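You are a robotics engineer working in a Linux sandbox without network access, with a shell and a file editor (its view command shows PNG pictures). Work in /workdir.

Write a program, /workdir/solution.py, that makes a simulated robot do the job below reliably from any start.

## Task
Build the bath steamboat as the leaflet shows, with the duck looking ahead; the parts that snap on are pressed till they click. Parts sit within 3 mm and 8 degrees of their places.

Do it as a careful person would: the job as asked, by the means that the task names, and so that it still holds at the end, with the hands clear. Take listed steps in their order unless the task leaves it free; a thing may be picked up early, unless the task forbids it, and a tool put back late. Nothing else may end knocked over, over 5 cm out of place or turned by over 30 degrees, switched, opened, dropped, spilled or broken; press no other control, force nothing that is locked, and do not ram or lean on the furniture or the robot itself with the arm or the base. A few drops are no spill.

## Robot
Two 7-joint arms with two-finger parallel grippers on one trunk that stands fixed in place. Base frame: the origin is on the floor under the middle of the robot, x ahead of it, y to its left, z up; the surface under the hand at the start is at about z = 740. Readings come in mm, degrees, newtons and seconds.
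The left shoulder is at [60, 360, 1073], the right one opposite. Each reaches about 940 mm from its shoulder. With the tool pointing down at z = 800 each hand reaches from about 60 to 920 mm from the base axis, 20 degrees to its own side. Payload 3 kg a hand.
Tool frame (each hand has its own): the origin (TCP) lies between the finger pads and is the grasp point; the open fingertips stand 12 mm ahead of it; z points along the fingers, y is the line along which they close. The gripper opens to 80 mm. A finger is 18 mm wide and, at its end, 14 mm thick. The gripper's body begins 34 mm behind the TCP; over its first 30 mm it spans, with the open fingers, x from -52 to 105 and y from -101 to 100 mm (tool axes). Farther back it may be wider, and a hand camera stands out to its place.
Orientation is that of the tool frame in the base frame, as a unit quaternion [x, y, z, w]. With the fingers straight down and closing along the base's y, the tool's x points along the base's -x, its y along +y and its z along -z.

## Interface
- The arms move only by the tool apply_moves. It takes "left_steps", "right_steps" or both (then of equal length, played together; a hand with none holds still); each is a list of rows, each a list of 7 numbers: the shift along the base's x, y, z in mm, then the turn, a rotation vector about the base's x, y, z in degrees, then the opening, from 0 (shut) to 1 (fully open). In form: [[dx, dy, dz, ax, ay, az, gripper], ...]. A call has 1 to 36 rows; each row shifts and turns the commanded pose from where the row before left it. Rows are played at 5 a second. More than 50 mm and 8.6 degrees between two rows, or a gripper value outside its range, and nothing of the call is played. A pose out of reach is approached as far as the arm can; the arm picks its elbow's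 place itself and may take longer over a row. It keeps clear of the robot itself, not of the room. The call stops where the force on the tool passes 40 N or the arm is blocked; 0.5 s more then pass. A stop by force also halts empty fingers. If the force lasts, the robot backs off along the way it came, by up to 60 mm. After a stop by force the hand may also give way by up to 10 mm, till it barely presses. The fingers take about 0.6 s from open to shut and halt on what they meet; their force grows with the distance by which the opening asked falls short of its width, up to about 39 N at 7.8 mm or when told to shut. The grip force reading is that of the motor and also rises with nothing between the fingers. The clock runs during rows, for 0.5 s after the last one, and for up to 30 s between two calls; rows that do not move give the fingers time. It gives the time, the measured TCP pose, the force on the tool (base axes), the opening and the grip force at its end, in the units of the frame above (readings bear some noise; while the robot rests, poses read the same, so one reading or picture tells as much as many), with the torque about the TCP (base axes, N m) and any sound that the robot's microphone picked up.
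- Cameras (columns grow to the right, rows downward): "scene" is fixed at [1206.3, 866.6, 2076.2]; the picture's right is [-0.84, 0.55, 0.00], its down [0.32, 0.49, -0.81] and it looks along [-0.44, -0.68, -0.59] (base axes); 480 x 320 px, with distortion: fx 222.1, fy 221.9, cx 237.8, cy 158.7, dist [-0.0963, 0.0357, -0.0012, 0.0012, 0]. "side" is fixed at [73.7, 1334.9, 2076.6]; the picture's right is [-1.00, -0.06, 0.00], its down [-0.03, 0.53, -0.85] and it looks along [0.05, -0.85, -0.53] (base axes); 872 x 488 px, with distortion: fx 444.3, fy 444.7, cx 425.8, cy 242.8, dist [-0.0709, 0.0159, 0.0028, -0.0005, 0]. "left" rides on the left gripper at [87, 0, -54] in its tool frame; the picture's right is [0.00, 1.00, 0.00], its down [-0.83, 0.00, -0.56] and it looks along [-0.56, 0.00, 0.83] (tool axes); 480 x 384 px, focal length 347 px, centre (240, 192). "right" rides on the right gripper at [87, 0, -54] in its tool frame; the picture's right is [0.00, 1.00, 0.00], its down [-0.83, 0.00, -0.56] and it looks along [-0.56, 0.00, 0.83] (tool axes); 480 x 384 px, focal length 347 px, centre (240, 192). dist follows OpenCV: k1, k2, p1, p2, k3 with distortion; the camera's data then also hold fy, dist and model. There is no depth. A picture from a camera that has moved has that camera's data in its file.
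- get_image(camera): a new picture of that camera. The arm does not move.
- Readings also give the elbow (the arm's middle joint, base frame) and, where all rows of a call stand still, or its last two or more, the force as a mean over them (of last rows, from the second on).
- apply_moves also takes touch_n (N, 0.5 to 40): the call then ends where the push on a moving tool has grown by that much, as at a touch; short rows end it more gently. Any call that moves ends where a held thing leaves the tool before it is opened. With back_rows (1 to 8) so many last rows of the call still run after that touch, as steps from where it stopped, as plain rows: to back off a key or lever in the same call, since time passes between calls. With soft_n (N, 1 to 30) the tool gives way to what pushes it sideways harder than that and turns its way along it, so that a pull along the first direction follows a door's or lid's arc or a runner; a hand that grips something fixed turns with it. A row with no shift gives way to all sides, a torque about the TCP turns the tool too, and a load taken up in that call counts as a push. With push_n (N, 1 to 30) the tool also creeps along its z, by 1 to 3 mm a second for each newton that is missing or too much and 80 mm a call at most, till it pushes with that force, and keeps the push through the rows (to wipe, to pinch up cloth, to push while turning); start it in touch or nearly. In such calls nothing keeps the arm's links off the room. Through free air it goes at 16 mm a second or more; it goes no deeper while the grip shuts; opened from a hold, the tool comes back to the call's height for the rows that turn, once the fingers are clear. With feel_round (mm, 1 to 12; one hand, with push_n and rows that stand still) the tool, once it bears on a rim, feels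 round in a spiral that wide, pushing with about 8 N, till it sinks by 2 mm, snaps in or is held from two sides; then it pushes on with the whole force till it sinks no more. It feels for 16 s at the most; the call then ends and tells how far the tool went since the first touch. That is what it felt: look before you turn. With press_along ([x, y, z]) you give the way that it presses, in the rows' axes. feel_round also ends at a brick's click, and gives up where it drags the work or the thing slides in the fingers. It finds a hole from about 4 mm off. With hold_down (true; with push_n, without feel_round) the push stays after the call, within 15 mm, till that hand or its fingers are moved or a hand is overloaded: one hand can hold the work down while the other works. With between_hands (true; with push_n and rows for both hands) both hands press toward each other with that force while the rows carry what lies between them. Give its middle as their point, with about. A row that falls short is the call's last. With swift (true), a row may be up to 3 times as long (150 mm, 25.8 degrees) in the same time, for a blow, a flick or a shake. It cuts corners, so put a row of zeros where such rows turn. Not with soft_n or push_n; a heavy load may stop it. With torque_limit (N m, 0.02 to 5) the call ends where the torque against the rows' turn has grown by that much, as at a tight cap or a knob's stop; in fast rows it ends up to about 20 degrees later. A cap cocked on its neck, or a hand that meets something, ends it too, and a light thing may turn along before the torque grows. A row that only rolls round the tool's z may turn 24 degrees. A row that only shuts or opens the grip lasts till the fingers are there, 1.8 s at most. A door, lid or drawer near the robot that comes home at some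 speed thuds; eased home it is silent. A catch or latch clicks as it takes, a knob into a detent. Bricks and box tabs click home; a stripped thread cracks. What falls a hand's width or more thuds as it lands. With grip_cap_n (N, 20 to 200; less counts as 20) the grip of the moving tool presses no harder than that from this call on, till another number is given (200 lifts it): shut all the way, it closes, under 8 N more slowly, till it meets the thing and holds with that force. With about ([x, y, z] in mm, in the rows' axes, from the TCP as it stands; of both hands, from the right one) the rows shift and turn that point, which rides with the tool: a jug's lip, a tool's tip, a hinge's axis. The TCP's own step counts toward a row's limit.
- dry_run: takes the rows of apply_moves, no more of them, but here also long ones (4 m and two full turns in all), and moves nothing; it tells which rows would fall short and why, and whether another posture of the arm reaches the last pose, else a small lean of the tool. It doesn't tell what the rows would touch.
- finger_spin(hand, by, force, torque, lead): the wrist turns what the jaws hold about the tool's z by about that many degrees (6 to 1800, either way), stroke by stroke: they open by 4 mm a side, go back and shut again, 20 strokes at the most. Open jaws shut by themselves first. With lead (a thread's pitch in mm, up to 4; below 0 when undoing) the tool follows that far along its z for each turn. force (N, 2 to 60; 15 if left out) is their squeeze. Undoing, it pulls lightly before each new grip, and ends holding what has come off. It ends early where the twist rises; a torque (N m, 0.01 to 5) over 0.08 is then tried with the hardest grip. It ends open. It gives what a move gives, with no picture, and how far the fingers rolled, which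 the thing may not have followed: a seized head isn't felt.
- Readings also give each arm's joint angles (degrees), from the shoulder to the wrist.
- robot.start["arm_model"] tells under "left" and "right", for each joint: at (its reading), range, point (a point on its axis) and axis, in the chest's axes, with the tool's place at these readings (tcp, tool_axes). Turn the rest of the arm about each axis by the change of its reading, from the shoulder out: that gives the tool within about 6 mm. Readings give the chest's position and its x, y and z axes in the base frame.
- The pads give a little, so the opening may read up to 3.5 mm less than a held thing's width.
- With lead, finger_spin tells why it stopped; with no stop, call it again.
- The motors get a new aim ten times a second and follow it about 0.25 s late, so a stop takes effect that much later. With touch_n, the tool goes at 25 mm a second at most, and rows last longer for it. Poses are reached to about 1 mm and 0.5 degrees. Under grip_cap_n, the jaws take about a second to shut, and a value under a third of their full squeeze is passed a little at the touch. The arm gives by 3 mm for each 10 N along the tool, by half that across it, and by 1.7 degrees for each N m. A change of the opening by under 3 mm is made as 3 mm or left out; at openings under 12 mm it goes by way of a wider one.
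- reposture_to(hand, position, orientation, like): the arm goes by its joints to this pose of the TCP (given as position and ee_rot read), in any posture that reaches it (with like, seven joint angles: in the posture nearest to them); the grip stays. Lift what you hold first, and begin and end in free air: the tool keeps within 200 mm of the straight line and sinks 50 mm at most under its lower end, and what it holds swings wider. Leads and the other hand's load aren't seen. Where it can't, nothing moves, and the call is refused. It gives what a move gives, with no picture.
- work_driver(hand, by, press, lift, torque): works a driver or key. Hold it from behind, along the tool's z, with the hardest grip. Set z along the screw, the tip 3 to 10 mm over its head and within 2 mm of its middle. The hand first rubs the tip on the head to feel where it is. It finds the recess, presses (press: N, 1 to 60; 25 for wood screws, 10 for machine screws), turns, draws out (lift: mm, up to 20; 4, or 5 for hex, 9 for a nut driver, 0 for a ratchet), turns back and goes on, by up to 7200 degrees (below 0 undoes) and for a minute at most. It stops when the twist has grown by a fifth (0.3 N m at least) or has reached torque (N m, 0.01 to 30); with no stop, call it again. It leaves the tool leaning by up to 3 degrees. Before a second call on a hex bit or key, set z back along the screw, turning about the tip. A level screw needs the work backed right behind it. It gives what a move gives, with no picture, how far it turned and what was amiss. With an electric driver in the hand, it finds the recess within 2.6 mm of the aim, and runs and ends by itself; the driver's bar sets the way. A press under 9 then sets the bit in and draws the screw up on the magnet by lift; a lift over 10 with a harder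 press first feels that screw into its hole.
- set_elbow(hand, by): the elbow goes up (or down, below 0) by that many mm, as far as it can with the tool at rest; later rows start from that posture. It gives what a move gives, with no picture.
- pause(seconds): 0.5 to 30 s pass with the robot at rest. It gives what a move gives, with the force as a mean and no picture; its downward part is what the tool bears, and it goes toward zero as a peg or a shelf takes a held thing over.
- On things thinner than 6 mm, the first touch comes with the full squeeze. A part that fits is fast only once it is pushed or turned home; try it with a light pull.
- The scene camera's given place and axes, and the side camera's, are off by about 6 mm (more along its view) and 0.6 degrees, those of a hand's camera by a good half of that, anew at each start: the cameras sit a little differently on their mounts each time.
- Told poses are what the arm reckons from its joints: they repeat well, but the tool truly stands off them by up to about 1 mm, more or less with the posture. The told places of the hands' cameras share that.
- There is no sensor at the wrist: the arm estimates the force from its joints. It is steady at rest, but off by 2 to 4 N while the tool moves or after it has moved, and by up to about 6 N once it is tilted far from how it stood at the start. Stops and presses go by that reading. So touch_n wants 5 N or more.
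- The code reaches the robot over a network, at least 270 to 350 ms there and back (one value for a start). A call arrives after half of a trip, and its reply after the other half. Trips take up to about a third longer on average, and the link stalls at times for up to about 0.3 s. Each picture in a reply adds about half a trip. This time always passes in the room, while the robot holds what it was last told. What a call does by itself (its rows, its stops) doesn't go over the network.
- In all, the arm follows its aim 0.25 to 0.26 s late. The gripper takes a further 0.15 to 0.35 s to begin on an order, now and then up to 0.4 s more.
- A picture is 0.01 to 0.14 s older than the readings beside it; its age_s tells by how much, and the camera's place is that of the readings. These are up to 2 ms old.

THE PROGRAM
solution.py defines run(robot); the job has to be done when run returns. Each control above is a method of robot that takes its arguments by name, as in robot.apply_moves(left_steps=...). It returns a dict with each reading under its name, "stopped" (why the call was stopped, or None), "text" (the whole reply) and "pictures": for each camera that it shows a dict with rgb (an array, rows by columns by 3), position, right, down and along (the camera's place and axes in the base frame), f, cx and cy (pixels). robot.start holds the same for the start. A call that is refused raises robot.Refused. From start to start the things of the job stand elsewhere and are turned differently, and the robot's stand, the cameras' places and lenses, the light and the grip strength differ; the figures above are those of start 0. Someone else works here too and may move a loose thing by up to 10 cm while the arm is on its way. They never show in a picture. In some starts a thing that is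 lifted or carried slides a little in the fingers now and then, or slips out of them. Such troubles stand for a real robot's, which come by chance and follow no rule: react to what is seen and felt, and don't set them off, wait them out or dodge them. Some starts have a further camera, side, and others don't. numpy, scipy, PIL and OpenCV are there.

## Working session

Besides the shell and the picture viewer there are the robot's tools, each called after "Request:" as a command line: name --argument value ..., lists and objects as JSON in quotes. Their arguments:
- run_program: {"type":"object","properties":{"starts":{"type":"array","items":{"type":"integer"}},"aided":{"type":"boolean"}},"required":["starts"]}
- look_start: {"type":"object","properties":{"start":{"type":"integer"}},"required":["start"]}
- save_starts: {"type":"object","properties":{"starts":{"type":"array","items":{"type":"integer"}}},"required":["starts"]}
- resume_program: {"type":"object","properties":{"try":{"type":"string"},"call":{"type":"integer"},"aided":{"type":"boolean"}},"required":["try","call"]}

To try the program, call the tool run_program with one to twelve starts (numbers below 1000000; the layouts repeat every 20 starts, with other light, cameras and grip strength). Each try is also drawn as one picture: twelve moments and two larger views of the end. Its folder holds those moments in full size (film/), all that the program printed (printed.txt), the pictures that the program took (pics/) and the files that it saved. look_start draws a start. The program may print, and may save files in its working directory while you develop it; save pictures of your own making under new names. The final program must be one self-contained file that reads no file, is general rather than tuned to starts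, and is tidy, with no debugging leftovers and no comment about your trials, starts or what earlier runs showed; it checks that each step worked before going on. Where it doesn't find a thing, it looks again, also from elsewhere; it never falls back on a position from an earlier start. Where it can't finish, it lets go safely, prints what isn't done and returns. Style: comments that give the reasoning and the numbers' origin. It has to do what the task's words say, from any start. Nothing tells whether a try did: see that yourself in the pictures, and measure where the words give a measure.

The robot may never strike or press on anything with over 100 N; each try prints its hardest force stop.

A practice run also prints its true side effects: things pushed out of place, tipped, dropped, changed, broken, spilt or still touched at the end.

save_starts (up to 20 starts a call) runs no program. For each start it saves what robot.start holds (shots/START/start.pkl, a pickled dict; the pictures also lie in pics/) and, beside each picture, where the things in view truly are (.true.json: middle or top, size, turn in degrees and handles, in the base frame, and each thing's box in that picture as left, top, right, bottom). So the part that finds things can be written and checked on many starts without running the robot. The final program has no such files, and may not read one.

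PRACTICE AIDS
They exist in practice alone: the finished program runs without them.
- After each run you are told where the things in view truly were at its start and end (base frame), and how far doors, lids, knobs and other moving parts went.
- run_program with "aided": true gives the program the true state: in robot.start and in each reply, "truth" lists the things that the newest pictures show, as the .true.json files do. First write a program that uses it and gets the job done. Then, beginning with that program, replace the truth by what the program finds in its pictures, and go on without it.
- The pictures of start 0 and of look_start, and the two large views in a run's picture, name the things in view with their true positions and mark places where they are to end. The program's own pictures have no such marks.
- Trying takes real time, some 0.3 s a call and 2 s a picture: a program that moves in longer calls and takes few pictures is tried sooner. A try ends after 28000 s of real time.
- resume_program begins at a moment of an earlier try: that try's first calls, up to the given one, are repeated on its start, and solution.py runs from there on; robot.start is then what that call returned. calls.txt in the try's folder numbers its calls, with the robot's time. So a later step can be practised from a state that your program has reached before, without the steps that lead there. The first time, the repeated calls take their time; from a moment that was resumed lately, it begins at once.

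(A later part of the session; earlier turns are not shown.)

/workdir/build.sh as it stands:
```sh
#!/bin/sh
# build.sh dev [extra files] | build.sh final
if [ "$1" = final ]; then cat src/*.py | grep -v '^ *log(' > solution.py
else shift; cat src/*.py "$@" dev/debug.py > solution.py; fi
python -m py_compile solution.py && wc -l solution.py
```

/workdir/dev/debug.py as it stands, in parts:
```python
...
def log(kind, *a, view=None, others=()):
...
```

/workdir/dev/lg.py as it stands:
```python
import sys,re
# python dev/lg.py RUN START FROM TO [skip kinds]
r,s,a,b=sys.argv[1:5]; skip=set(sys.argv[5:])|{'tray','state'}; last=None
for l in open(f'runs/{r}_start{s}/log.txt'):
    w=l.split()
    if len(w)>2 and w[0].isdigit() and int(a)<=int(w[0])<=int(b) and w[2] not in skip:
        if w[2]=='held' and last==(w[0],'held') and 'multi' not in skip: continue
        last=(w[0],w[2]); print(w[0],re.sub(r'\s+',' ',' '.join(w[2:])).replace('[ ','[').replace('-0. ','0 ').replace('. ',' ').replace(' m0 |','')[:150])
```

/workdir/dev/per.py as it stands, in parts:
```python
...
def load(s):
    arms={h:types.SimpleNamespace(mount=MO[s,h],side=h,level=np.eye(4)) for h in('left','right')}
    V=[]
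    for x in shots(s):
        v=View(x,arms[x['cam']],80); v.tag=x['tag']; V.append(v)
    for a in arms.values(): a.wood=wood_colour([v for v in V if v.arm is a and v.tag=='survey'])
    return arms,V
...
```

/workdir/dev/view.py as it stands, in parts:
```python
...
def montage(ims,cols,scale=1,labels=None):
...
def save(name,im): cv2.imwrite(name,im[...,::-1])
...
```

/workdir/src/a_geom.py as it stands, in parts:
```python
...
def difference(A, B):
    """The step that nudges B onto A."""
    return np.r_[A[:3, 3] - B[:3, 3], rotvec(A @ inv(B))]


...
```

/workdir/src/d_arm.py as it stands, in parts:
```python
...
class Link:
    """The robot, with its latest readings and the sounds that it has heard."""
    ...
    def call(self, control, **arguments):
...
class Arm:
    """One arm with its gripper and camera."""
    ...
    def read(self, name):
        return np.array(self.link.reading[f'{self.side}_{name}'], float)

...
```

View /workdir/tmp/v.png

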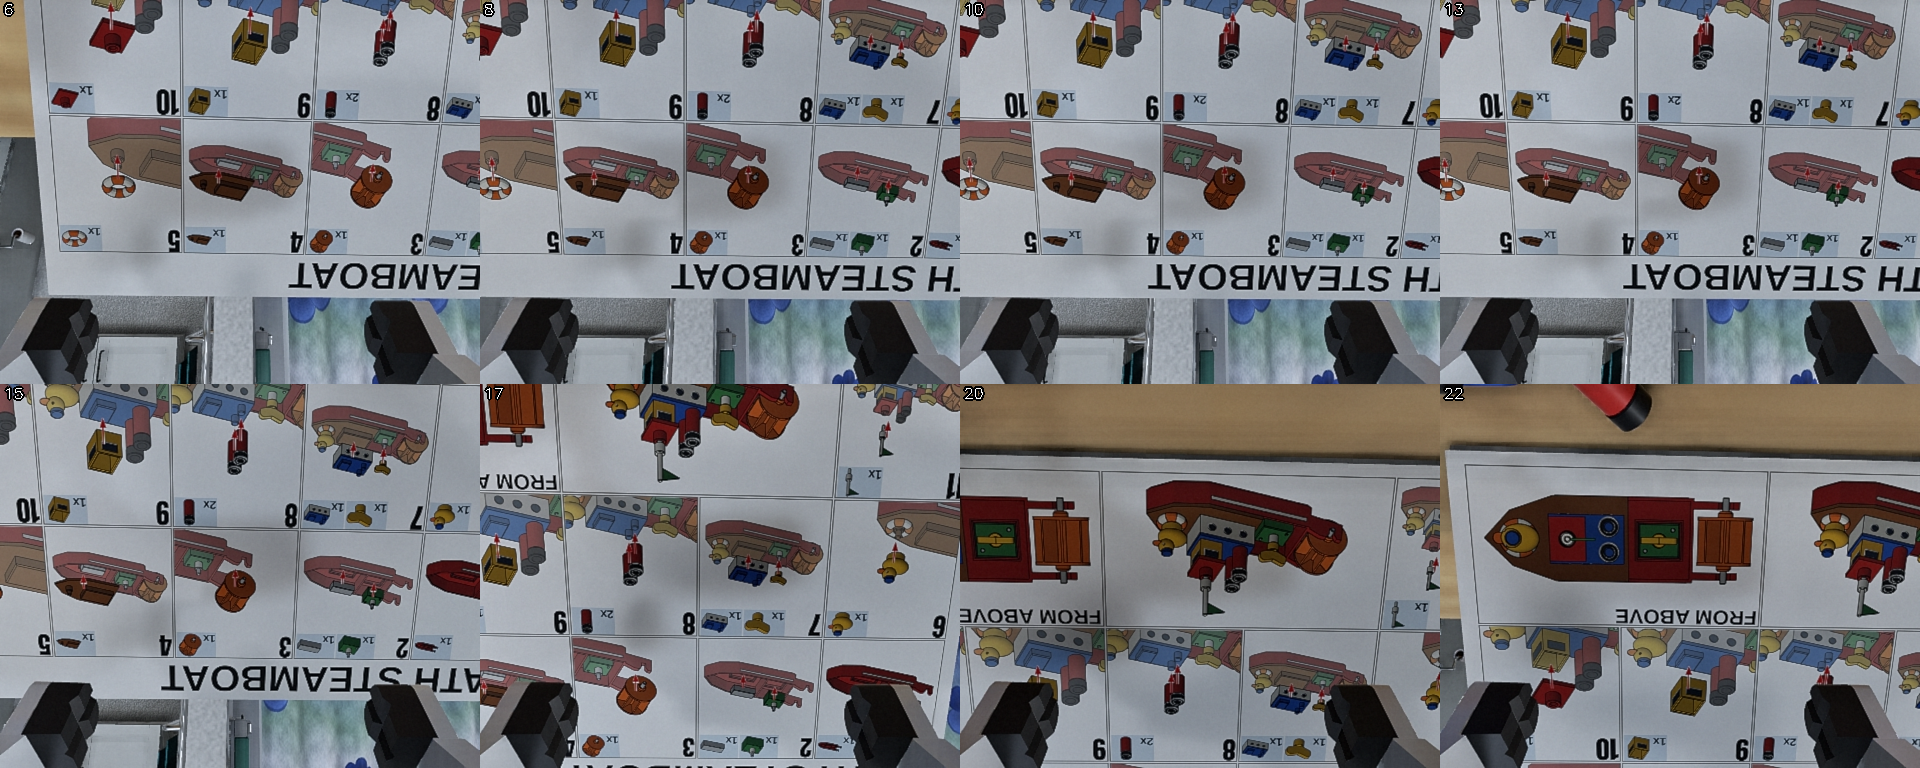

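```bash
cd /workdir; python - <<'E'
import cv2,sys,numpy as np,pickle
sys.path.insert(0,'dev'); from view import *
def cr(n,x,y,r=45):
    im=cv2.imread(f'runs/003_start0/pics/{n:03d}_right.png')[...,::-1]; return cv2.resize(im[max(y-r,0):y+r,x-r:x+r][::-1,::-1].copy(),(400,400),interpolation=cv2.INTER_CUBIC)
ims=[cr(17,182,65),cr(20,245,200),cr(17,405,55),cr(22,110,155)]
for s,n in ((2,674),(3,618),(8,546),(11,579)):
    im=cv2.imread(f'runs/018_start{s}/pics/{n:03d}_left.png')[...,::-1]; R=[r for r in pickle.load(open(f'runs/018_start{s}/crops.pkl','rb'))[1] if r['n']==n and r['kind']=='seated'][0]
    import json; d=json.load(open(f'runs/018_start{s}/pics/{n:03d}_left.json')); p=(R['T']@[0,0,16,1])[:3]-d['position']; z=p@d['along']; u,v=int(240+347*p@np.array(d['right'])/z),int(192+347*p@np.array(d['down'])/z)
    r=70; ims.append(cv2.resize(im[max(v-r,0):v+r,max(u-r,0):u+r].copy(),(400,400),interpolation=cv2.INTER_CUBIC))
save('tmp/v.png',montage(ims,4))
E
python dev/lg.py 018 6 595 620 held; echo; python dev/lg.py 018 8 478 494 held; echo;  python dev/lg.py 018 10 390 405 held
```

```text
596 plan mast l home c0.0 w6 tilt49 tw1 at [780 -80 799.] real 2992s
598 boat boat l [-0.6 1.3 0.9 0.4 -0.2 -0.3] e [63] err [0.1 0.9 0.9] yaw -0 tilt 0/0
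598 host roof l [-0.2 -0.2 -0.1 -0.1 0 0.2] e [62] err [0 0.6 -0.7] yaw -0 tilt 0/0
603 boat boat l [-0.5 -0.3 0.9 0.5 -0.3 0 ] e [63] err [-0.1 1 0.9] yaw -0 tilt 1/0
603 host roof l [-0.3 -0.4 -0.2 -0.1 0 0.1] e [63] err [-0.3 0.4 -0.8] yaw -0 tilt 0/0
611 peck mast (0, 0) [0.7 0.3 4.4 -0.1 0.1 0.1] [-3.1 0.8 1.2] []
612 heard pop
612 press mast 26 [1.5 -0.7 3.4 -0.1 0 0.1] [-1.4 0.4 -0.8] ['pop']
613 heard snap
613 press mast 36 [3.7 -1.2 -1.8 -0.7 -0.4 -0.1] [-3.4 1.6 2.1] ['pop', 'snap']
616 boat boat l [1.8 -1.2 1 0.6 -0.3 1 ] e [61] err [0 1.4 0.9] yaw -0 tilt 1/0
616 seated mast l [1.5 0.6 3 -4.2 -2.1 -15.4] e [52] err [2.8 -0.6 0.3] yaw -19 tilt 4/4
618 END real 3068.5545349121094 cpu 248.48331575

478 close 14.6 15.8
481 plan roof r home c0.0 w16 tilt1 tw0 at [670 -441 785.] real 2640s
483 boat boat r [-0.3 -0.4 0.7 -0.3 0.4 -0.1] e [65] err [0.4 -2.3 0.7] yaw -1 tilt 0/0
483 host wheelhouse r [0 -0.1 0.1 0.1 0 -0.2] e [68] err [-0.2 -2 0.8] yaw -0 tilt 0/0
485 boat boat r [0.3 0.4 0.4 -0.3 0.3 0 ] e [63] err [0.4 -2.1 0.4] yaw -1 tilt 0/0
485 host wheelhouse r [0.1 0.1 -0.1 0 0 -0.3] e [64] err [-0.3 -1.7 0.4] yaw -0 tilt 0/0
490 peck roof (0, 0) [0.4 0 3.6 -0.1 0 -0.3] [0.4 2 2.7] []
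491 heard snap, pop
491 press roof 26 [1.6 0.6 0.4 0.1 -0.7 -0.4] [0.8 2.1 5.3] ['snap', 'pop']
494 boat boat r [1 -0.1 1.7 -0.5 0.3 1 ] e [60] err [0.3 -2.7 1.7] yaw -1 tilt 1/0
494 seated roof r [-0.2 1.1 -1.2 1.3 -0.6 -0.3] e [66] err [0.1 -0.8 -1.3] yaw -0 tilt 1/0
494 plan mast r hand c12.8 w13 tilt5 tw40 at [830 -388 750.] real 2686s

393 boat boat r [0.3 -0.5 0.8 -0.1 0.2 -0.1] e [57] err [-0.4 0.1 0.8] yaw -1 tilt 0/0
393 host cabin r [-0.2 0 0.1 0.1 0.2 -0.2] e [65] err [-0.3 0.4 0.5] yaw -1 tilt 0/0
401 peck stack (0, 0) [0.8 -0.1 0.8 0.3 0.1 0 ] [0.7 1 3.4] []
402 heard snap, pop
402 press stack 26 [2 0.3 0.5 0.5 -0.8 0 ] [2.4 2.1 4.2] ['snap', 'pop']
405 boat boat r [1.4 1.5 1.6 -0.1 0.3 0.2] e [56] err [-0.2 0.5 1.6] yaw -0 tilt 0/0
405 seated stack r [0.3 -0.4 0.3 -0.2 -0.3 1.5] e [72] err [0.4 -0.3 0.8] yaw -81 tilt 0/0[ WARN:0@0.027] global loadsave.cpp:275 findDecoder imread_('runs/018_start2/pics/674_left.png'): can't open/read file: check file path/integrity
Traceback (most recent call last):
  File "<stdin>", line 7, in <module>
TypeError: 'NoneType' object is not subscriptable
```

View /workdir/tmp/v.png

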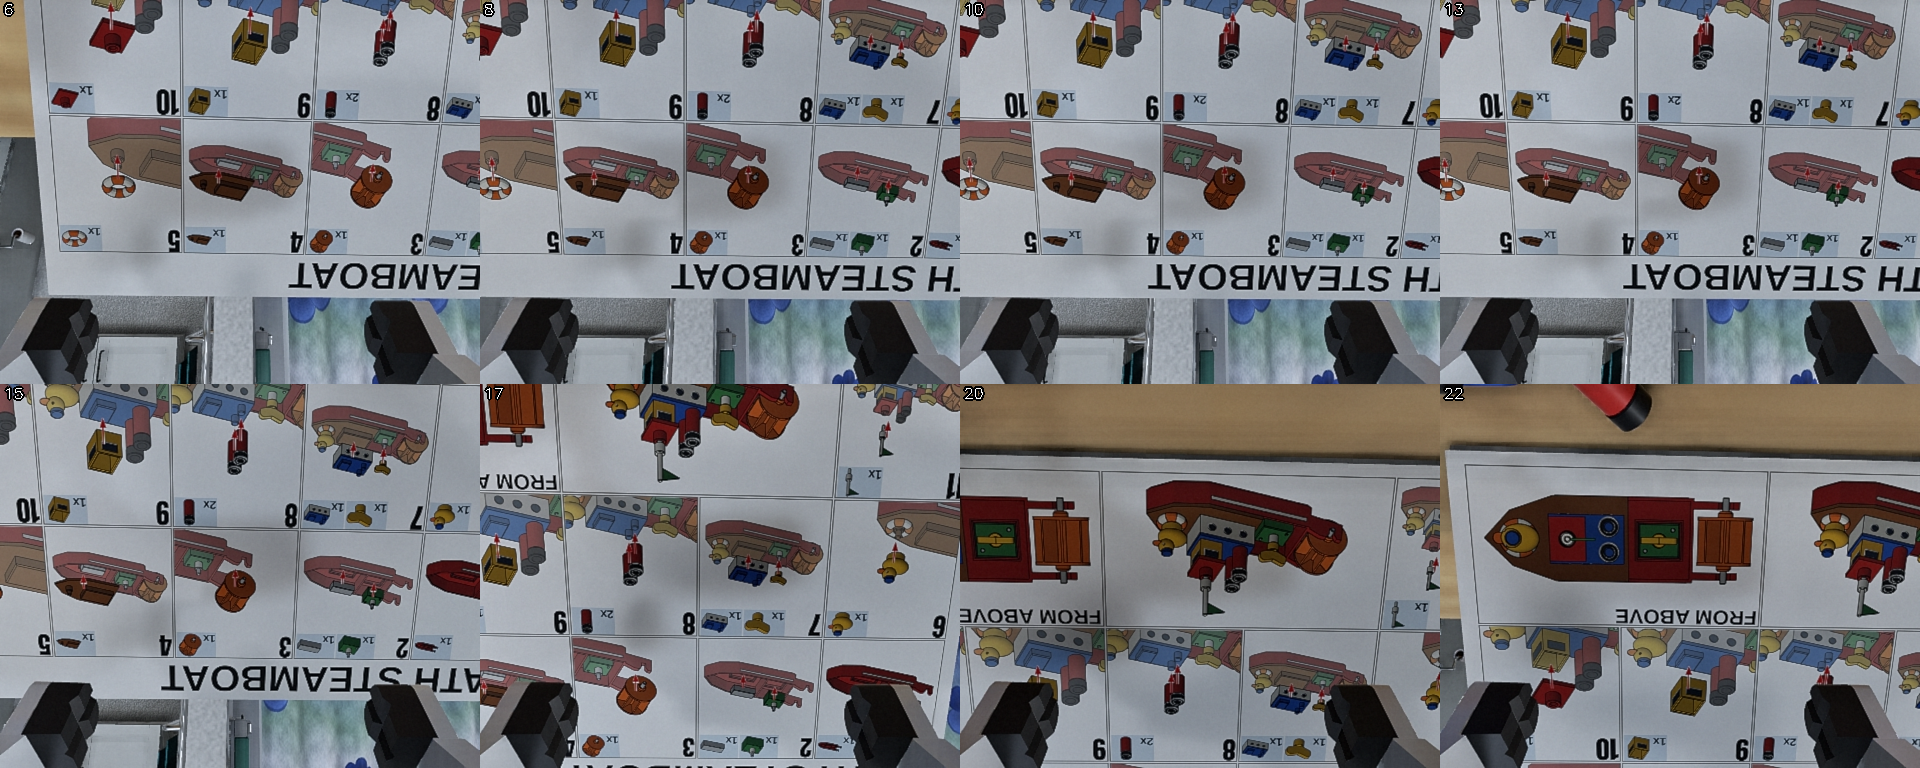

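```bash
cd /workdir; ls runs/018_start2/pics | wc -l; ls runs/018_start2/pics | tail -2; python - <<'E'
import cv2,sys,numpy as np,pickle
sys.path.insert(0,'dev'); from view import *
def cr(n,x,y,r=45):
    im=cv2.imread(f'runs/003_start0/pics/{n:03d}_right.png')[...,::-1]; return cv2.resize(im[max(y-r,0):y+r,x-r:x+r][::-1,::-1].copy(),(360,360),interpolation=cv2.INTER_CUBIC)
ims=[cr(17,182,65),cr(20,245,200),cr(17,405,55),cr(22,110,155)]
for s,n in ((2,674),(3,618),(8,546),(11,579)):
    c=[r for r in pickle.load(open(f'runs/018_start{s}/crops.pkl','rb'))[0] if r[0]==n and r[1]=='seated'][0]
    ims.append(cv2.resize(cv2.imdecode(c[3],1),(360,360),interpolation=cv2.INTER_CUBIC))
save('tmp/v.png',montage(ims,4))
E
```

```text
450
991_left.json
991_left.png
```

View /workdir/tmp/v.png

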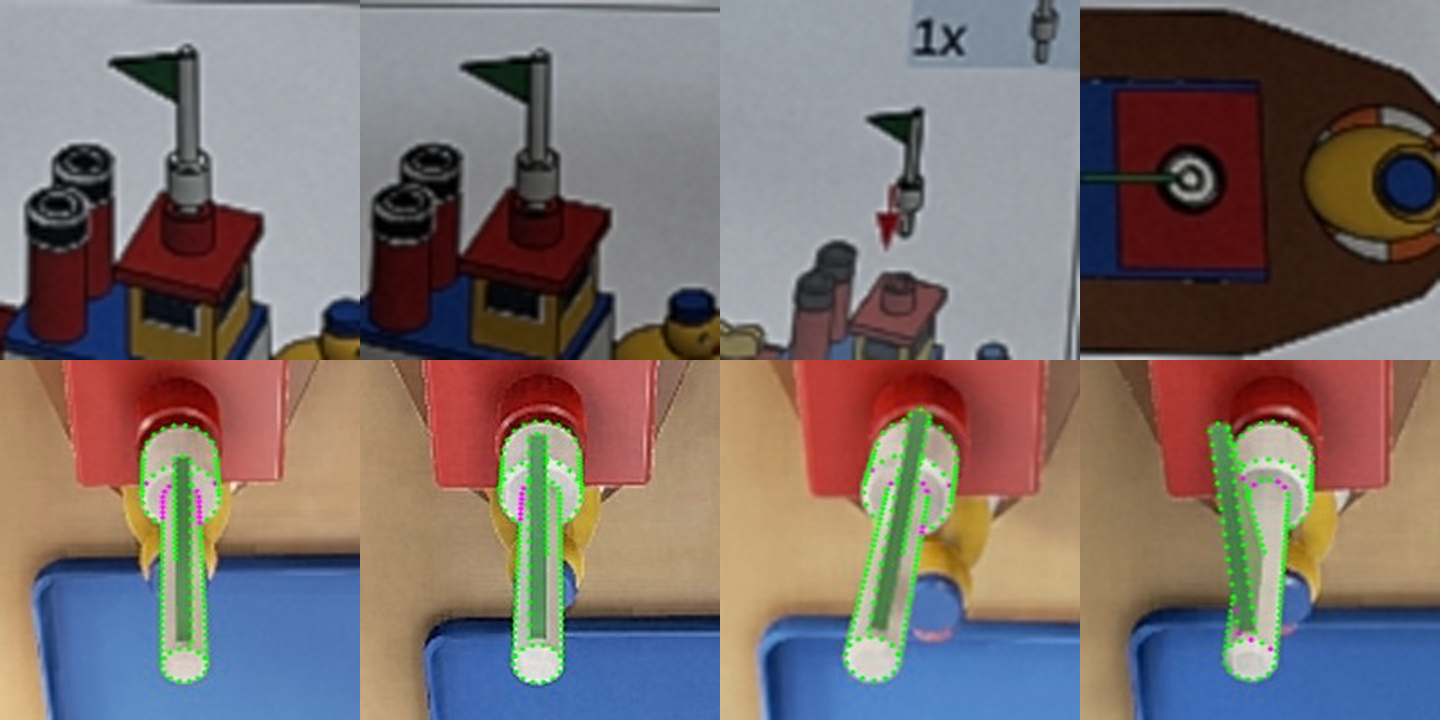

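```bash
cd /workdir; sed -n 486,496p runs/018_start8/calls.txt; grep -n "^49[01] \|^48[5-9] " runs/018_start8/log.txt | cut -c1-90; for s in 2 3 6 8 9 11 10 5 7; do echo $s $(grep -h "heard" runs/018_start$s/log.txt | grep -v "heard snap$" | tr -s ' ' | tr '\n' ';'); done; cat > dev/e9.py <<'E'
def run(robot):
    link=Link(robot); arm=Arm(link,'right'); arm.opening=0; T0=arm.tool
    def row(dz):
        r=link.call('apply_moves',right_steps=[[0,0,dz,0,0,0,0],[0]*7,[0]*7]); print(dz,difference(arm.tool,T0).round(1),arm.read('wrist_force'),arm.read('ft_torque')*10,r.get('heard'),(r['stopped'] or '')[:20]); return r
    for k in range(14):
        row(-2)
        if arm.read('wrist_force')[2]>33: break
    for j in range(k+1): row(2)
E
./build.sh dev dev/e9.py
```

```text
486 1183.9 s apply_moves
487 1185.2 s apply_moves
488 1186.6 s apply_moves
489 1188.0 s apply_moves
490 1190.4 s apply_moves
491 1193.1 s apply_moves
492 1194.7 s apply_moves
493 1197.3 s apply_moves
494 1197.8 s get_image
495 1205.3 s apply_moves
496 1206.0 s get_image
384:485 1182s held roof r [-0.   0.5 -0.1  0.3 -0.1 -0.2] e [58] m0 | err [-0.5 -0.3  0.1]
385:485 1182s boat boat r [ 0.3  0.4  0.4 -0.3  0.3 -0. ] e [63] m0 | err [ 0.4 -2.1  0.4]
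386:485 1182s host wheelhouse r [ 0.1  0.1 -0.1  0.   0.  -0.3] e [64] m0 | err [-0.3 -1.7
387:490 1190s peck roof (0, 0) [ 0.4  0.   3.6 -0.1 -0.  -0.3] [0.4 2.  2.7] []
388:491 1193s    heard snap, pop
389:491 1193s press roof 26 [ 1.6  0.6  0.4  0.1 -0.7 -0.4] [0.8 2.1 5.3] ['snap', 'pop']
2
3
6 612 1517s heard pop;
8 491 1193s heard snap, pop;
9
11 662 1631s heard pop;
10 402 977s heard snap, pop;
5
7
2227 solution.py
```

Request:
resume_program --try "018_start8" --call 490

```text
start 8: the program ran to its end; ended at 1222 s after 22 calls; force stops 0; side effects: bt roof is still touched; picture: runs/019_start8/film.png
truly, at the start (base frame, mm): boat hull middle [718.0, -60.0, 760.0], turned -27.0 degrees; ballast bar middle [639.0, 351.0, 752.0], turned 174.0 degrees; clockwork motor middle [710.0, 235.0, 767.0], turned -90.0 degrees; paddle wheel middle [780.0, 324.0, 770.0], turned -90.0 degrees; flag mast middle [849.0, -356.0, 747.0], turned 164.0 degrees; life ring middle [601.0, -310.0, 749.0], turned 158.0 degrees; wing winder middle [725.0, 161.0, 750.0], turned 116.0 degrees; boat deck middle [637.0, 252.0, 759.0], turned -90.0 degrees; boat cabin middle [794.0, 247.0, 764.0], turned -23.0 degrees; smokestack middle [816.0, -220.0, 753.0], turned -92.0 degrees; smokestack middle [843.0, -183.0, 749.0], turned -14.0 degrees; wheelhouse middle [721.0, -302.0, 758.0], turned 6.0 degrees; wheelhouse roof middle [669.0, -439.0, 756.0], turned 136.0 degrees; duck captain middle [753.0, -430.0, 756.0], turned -19.0 degrees; boat tray middle [715.0, -335.0, 749.0], turned -90.0 degrees; boat fittings tray middle [715.0, 255.0, 746.0], turned -90.0 degrees
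truly, at the end (base frame, mm): boat hull middle [626.0, -44.0, 762.0], turned -86.0 degrees; ballast bar middle [628.0, -73.0, 756.0], turned 94.0 degrees; clockwork motor middle [622.0, 1.0, 770.0], turned -86.0 degrees; paddle wheel middle [617.0, 63.0, 769.0], turned 94.0 degrees; flag mast middle [849.0, -356.0, 747.0], turned 164.0 degrees; life ring middle [632.0, -130.0, 788.0], turned 93.0 degrees; wing winder middle [623.0, 1.0, 796.0], turned 94.0 degrees; boat deck middle [630.0, -95.0, 788.0], turned -86.0 degrees; boat cabin middle [628.0, -67.0, 802.0], turned -86.0 degrees; smokestack middle [615.0, -46.0, 833.0], turned -168.0 degrees; smokestack middle [639.0, -44.0, 833.0], turned 110.0 degrees; wheelhouse middle [629.0, -84.0, 826.0], turned -86.0 degrees; wheelhouse roof middle [630.0, -84.0, 846.0], turned -86.0 degrees; duck captain middle [633.0, -132.0, 814.0], turned -86.0 degrees; boat tray middle [715.0, -335.0, 749.0], turned -90.0 degrees; steamboat leaflet middle [978.0, -61.0, 873.0], turned -89.0 degrees
-2 [ 0.1  0.  -0.1  0.   0.   0. ] [-0.7  1.4  5.9] [-4.1  0.6  2.1] None 
-2 [ 0.3  0.1 -0.1  0.1 -0.3  0. ] [-2.2  0.7  9.9] [-4.1  0.4  2.1] None 
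-2 [ 0.8  0.6 -0.4  0.  -0.4  0. ] [-3.4 -0.2 13.6] [-3.6 -0.7  2. ] None 
-2 [ 0.9  0.7 -0.5  0.  -0.6  0. ] [-4.  -1.2 16.9] [-3.6 -1.1  1.9] None 
-2 [ 1.   0.8 -4.2  0.2 -0.3 -0. ] [-1.3  1.2 12.8] [-1.5 -0.6  1.5] snap 
-2 [ 1.1  0.8 -4.2  0.2 -0.3 -0. ] [-2.7  0.5 16.4] [-1.5 -0.3  1.6] None 
-2 [ 1.3  0.8 -4.2  0.2 -0.3 -0.1] [-4.  -0.2 20.4] [-1.7  0.   1.5] None 
-2 [ 1.6  0.8 -4.5  0.2 -0.3 -0.1] [-5.4 -1.  24.4] [-2.   0.6  1.5] None 
-2 [ 1.7  0.9 -4.5  0.2 -0.4 -0.1] [-4.7 -1.7 27.6] [-2.   0.2  1.4] None 
-2 [ 1.9  1.  -4.6  0.3 -0.5 -0.2] [-5.9 -2.3 31.4] [-2.1  0.4  1.1] None 
-2 [ 2.3  1.3 -4.6  0.3 -0.6 -0.3] [-7.3 -2.9 35.2] [-2.   0.4  0.7] None 
2 [ 2.5  1.4 -4.6  0.3 -0.6 -0.3] [-6.2 -2.4 31.6] [-1.6  0.1  1. ] None 
2 [ 2.6  1.4 -4.6  0.3 -0.6 -0.3] [-4.1  0.3 27.1] [-1.2 -0.2  0.9] None 
2 [ 2.6  1.4 -4.6  0.4 -0.5 -0.1] [-2.6  1.2 23.2] [-1.  -0.8  0.9] None 
2 [ 2.6  1.4 -4.6  0.4 -0.5 -0.1] [-1.1  2.1 19.2] [-0.9 -1.1  1. ] None 
2 [ 2.5  1.4 -4.6  0.4 -0.5 -0.1] [ 0.2  2.8 15.3] [-1.  -1.6  1. ] None 
2 [ 2.5  1.4 -4.5  0.3 -0.6 -0.1] [ 0.9  1.8 11.7] [-0.9 -2.1  1.1] None 
2 [ 2.   1.1 -4.5  0.3 -0.5 -0. ] [2.1 2.6 8. ] [-0.7 -2.6  1.5] None 
2 [ 1.   0.7 -4.4  0.2 -0.4  0. ] [1.9 2.7 4.8] [-0.5 -2.3  0.3] None 
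2 [ 0.1  0.1 -4.4  0.1 -0.3  0.1] [1.4 2.9 1.8] [-0.4 -2.2  0.6] None 
2 [ 0.1 -0.4 -3.7  0.   0.   0. ] [ 0.3  2.  -1.5] [-1.5 -1.3  0.7] None 
2 [ 0.2  0.  -1.6  0.   0.   0. ] [ 0.5  2.5 -2.2] [-2.  -1.2  0.7] None
```

```bash
cd /workdir
echo "== 4"; python dev/lg.py 018 4 247 262; python dev/lg.py 018 4 93 135 held follow approach close; echo "== 5"; python dev/lg.py 018 5 161 214 multi| cut -c1-130
```

```text
== 4
247 boat boat l [0.9 -0.1 2.2 -1.2 0.2 -0.2] e [33] err [-1.8 -0.3 2.3] yaw 0 tilt 1/0
247 boat boat l [0.9 -0.1 2.2 -1.2 0.2 -0.3] e [33] err [-1.8 -0.3 2.3] yaw 0 tilt 1/0
247 seated deck l [0.4 -0.6 -0.7 -0.3 -0.6 -0.3] e [69] err [-1.3 -0.6 -0.9] yaw 0 tilt 0/0
247 plan ring r home c3.7 w37 tilt8 tw0 at [678 -368 745.] real 888s
250 follow ring r [-1.1 0.6 0.8 -0.2 -0.5 0.3] e [71 72 72] m87 | err [-0.9 1.8 1.3] yaw 90 tilt 0/0
257 approach [0 -0.7 -0.5 0.1 0.1 0.1]
258 close 34.1 36.6
259 held ring r [0.2 -0.1 -0.1 0 -0.1 -0.3] e [71] err [-1.8 2.2 1.4] yaw 90 tilt 0/0
261 held ring r [0 0 0 0 -0.1 0 ] e [72] err [-1.4 1.6 0.5] yaw 90 tilt 0/0
261 plan ring NONE [676.6 -367.6 785.6] [0 0 1.]
261 TROUBLE the ring is held awkwardly
93 plan ballast l home c2.6 w20 tilt0 tw0 at [644 416 740.] real 462s
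103 plan ballast l table c6.5 w20 tilt0 tw0 at [643 415 781.] real 496s
110 put ballast [0 0.4 -1.1 0 -0.2 0 ]
113 plan ballast l home c2.6 w20 tilt0 tw0 at [644 416 740.] real 525s
126 plan ballast l table c6.5 w20 tilt0 tw1 at [643 417 781.] real 553s
130 put ballast [0.4 -0.4 -0.8 0 0 0.4]
133 plan ballast l home c2.6 w20 tilt0 tw0 at [644 415 740.] real 574s
== 5
161 boat boat l [-0.4 -0.1 0.3 0.1 0.1 -0.2] e [65] err [-0.6 0.6 0.3] yaw 0 tilt 0/0
161 seated wheel l [0.5 0.4 0.5 3.6 -0.7 0.7] e [65] err [-0.2 1 0.9] yaw 1 tilt 89/90
161 plan deck l home c0.1 w39 tilt0 tw0 at [630 200 744.] real 633s
163 follow deck l [0.7 -0.1 -0.3 -0.1 0 0.1] e [67 69 66] m98 | err [0.4 -0.2 0.5] yaw -0 tilt 0/0
169 approach [-0.3 -0.2 -0.3 0.1 0.1 -0.2]
170 close 38.2 39.2
171 held deck l [-0.2 -0.1 -0.2 -0.2 -0.8 -0.1] e [67] err [0.3 -0.2 0.9] yaw -0 tilt 1/0
173 held deck l [-0.1 0 0 -0.2 -0.2 -0.1] e [65] err [0.1 -0.4 0 ] yaw -0 tilt 1/0
173 plan deck l home c0.0 w39 tilt1 tw1 at [630 199 785.] real 666s
175 held deck l [-0.1 0.1 0 -0.1 -0.1 -0.1] e [66] err [-0.4 -0.4 -0.1] yaw 0 tilt 0/1
175 boat boat l [0 0.4 0.5 0.2 0.2 0.1] e [62] err [-0.7 1.1 0.5] yaw 0 tilt 0/0
179 held deck l [-0.1 0.1 0 -0.1 -0.1 -0.1] e [67] err [0 -0.3 0.3] yaw 0 tilt 0/1
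179 boat boat l [0.2 0 0.7 0 0.3 -0.1] e [59] err [-0.7 1.2 0.7] yaw 0 tilt 0/0
182 peck deck (0, 0) [0.3 -0.1 6.7 0 -0.2 0.1] [-1.9 -1.4 1.3] []
187 peck deck (1.5, 0) [0.9 0.1 6.9 -0.1 0 -0.3] [-1.9 -0.8 1.6] []
191 peck deck (-1.5, 0) [0.8 0.1 6.8 -0.1 0 0 ] [0.4 -1.7 0.1] []
194 peck deck (0, 1.5) [0.3 0.2 6.8 -0.1 0 0 ] [-1 0.1 0.8] []
199 peck deck (0, -1.5) [1 -0.3 6.6 -0.1 -0.2 0.1] [-2 -1.4 1.6] []
204 peck deck (3, 0) [0.2 0.2 6.8 -0.1 0 0.2] [-1.3 0 1.3] []
209 peck deck (-3, 0) [0.7 -0.3 6.8 0 -0.1 -0.1] [-2.4 -1.5 -0.2] []
210 TROUBLE the deck does not go in
214 held deck l [0.3 -0.1 0.2 -0.1 -0.3 0.1] e [15] err [-0.5 0 6.3] yaw -0 tilt 0/0
214 held deck l [-0.2 0.1 6 -0.1 -0.7 -0.1] e [66] err [-0.3 -0.4 0.5] yaw 0 tilt 1/0
214 held deck l [-0.2 0.1 6 -0.1 -0.7 -0.1] e [66] err [-0.3 -0.4 0.5] yaw 0 tilt 1/0
214 held deck l [4.2 0.4 2.9 1.7 12.2 0.1] e [19] err [0 4 3.6] yaw -0 tilt 12/0
214 held deck l [-0.2 0.1 6 -0.1 -0.7 -0.1] e [66] err [-0.3 -0.4 0.4] yaw 0 tilt 1/0
214 held deck l [-0.2 0.1 6 -0.1 -0.7 -0.1] e [66] err [-0.3 -0.4 0.5] yaw 0 tilt 1/0
214 held deck l [2.3 0.9 8.6 1 11.9 1.3] e [22] err [0.5 2.1 -2.1] yaw -2 tilt 12/0
214 held deck l [-0.2 0.1 6 -0.1 -0.7 -0.1] e [66] err [-0.3 -0.4 0.4] yaw 0 tilt 1/0
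214 held deck l [-0.2 0.1 6 -0.1 -0.7 -0.1] e [66] err [-0.3 -0.4 0.4] yaw 0 tilt 1/0
214 held deck l [0.5 0.1 11.9 -0.2 7.6 -0.1] e [44] err [-0.4 0.4 -5.5] yaw -0 tilt 7/0
214 SLID [-0.4 0.2 6 -0.1 -0.7 -0.1]
```

```bash
cd /workdir && ls && wc -l src/*.py dev/*.py && cat build.sh
```

```text
__pycache__
bak
build.sh
dev
pics
runs
shots
solution.py
src
start0
tmp
   209 src/a_geom.py
   218 src/b_parts.py
   224 src/c_see.py
   132 src/c_seek.py
   138 src/c_table.py
   189 src/d_arm.py
   458 src/e_plan.py
   252 src/f_scene.py
   330 src/g_job.py
    39 dev/ba.py
    38 dev/base.py
    12 dev/crop.py
     6 dev/crops.py
    14 dev/data.py
    18 dev/dbg2.py
    22 dev/dbg_plan.py
    69 dev/debug.py
    62 dev/dimfit.py
    13 dev/e1.py
    17 dev/e2.py
    34 dev/e3.py
    32 dev/e4.py
    39 dev/e5.py
    32 dev/e6.py
    21 dev/e7.py
    13 dev/e8.py
     8 dev/e9.py
     7 dev/ed.py
    32 dev/fit1.py
    25 dev/fit2.py
     8 dev/lg.py
     8 dev/maps.py
    19 dev/o2.py
    28 dev/off.py
    41 dev/ortho.py
     7 dev/p1.py
    29 dev/per.py
    67 dev/pmodels.py
    27 dev/stats.py
    29 dev/sum.py
    10 dev/t2.py
    14 dev/t3.py
    42 dev/t_plan.py
    10 dev/t_stroke.py
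    33 dev/t_survey.py
    17 dev/view.py
    47 dev/xarm.py
  3139 total
#!/bin/sh
# build.sh dev [extra files] | build.sh final
if [ "$1" = final ]; then cat src/*.py | grep -v '^ *log(' > solution.py
else shift; cat src/*.py "$@" dev/debug.py > solution.py; fi
python -m py_compile solution.py && wc -l solution.py
```

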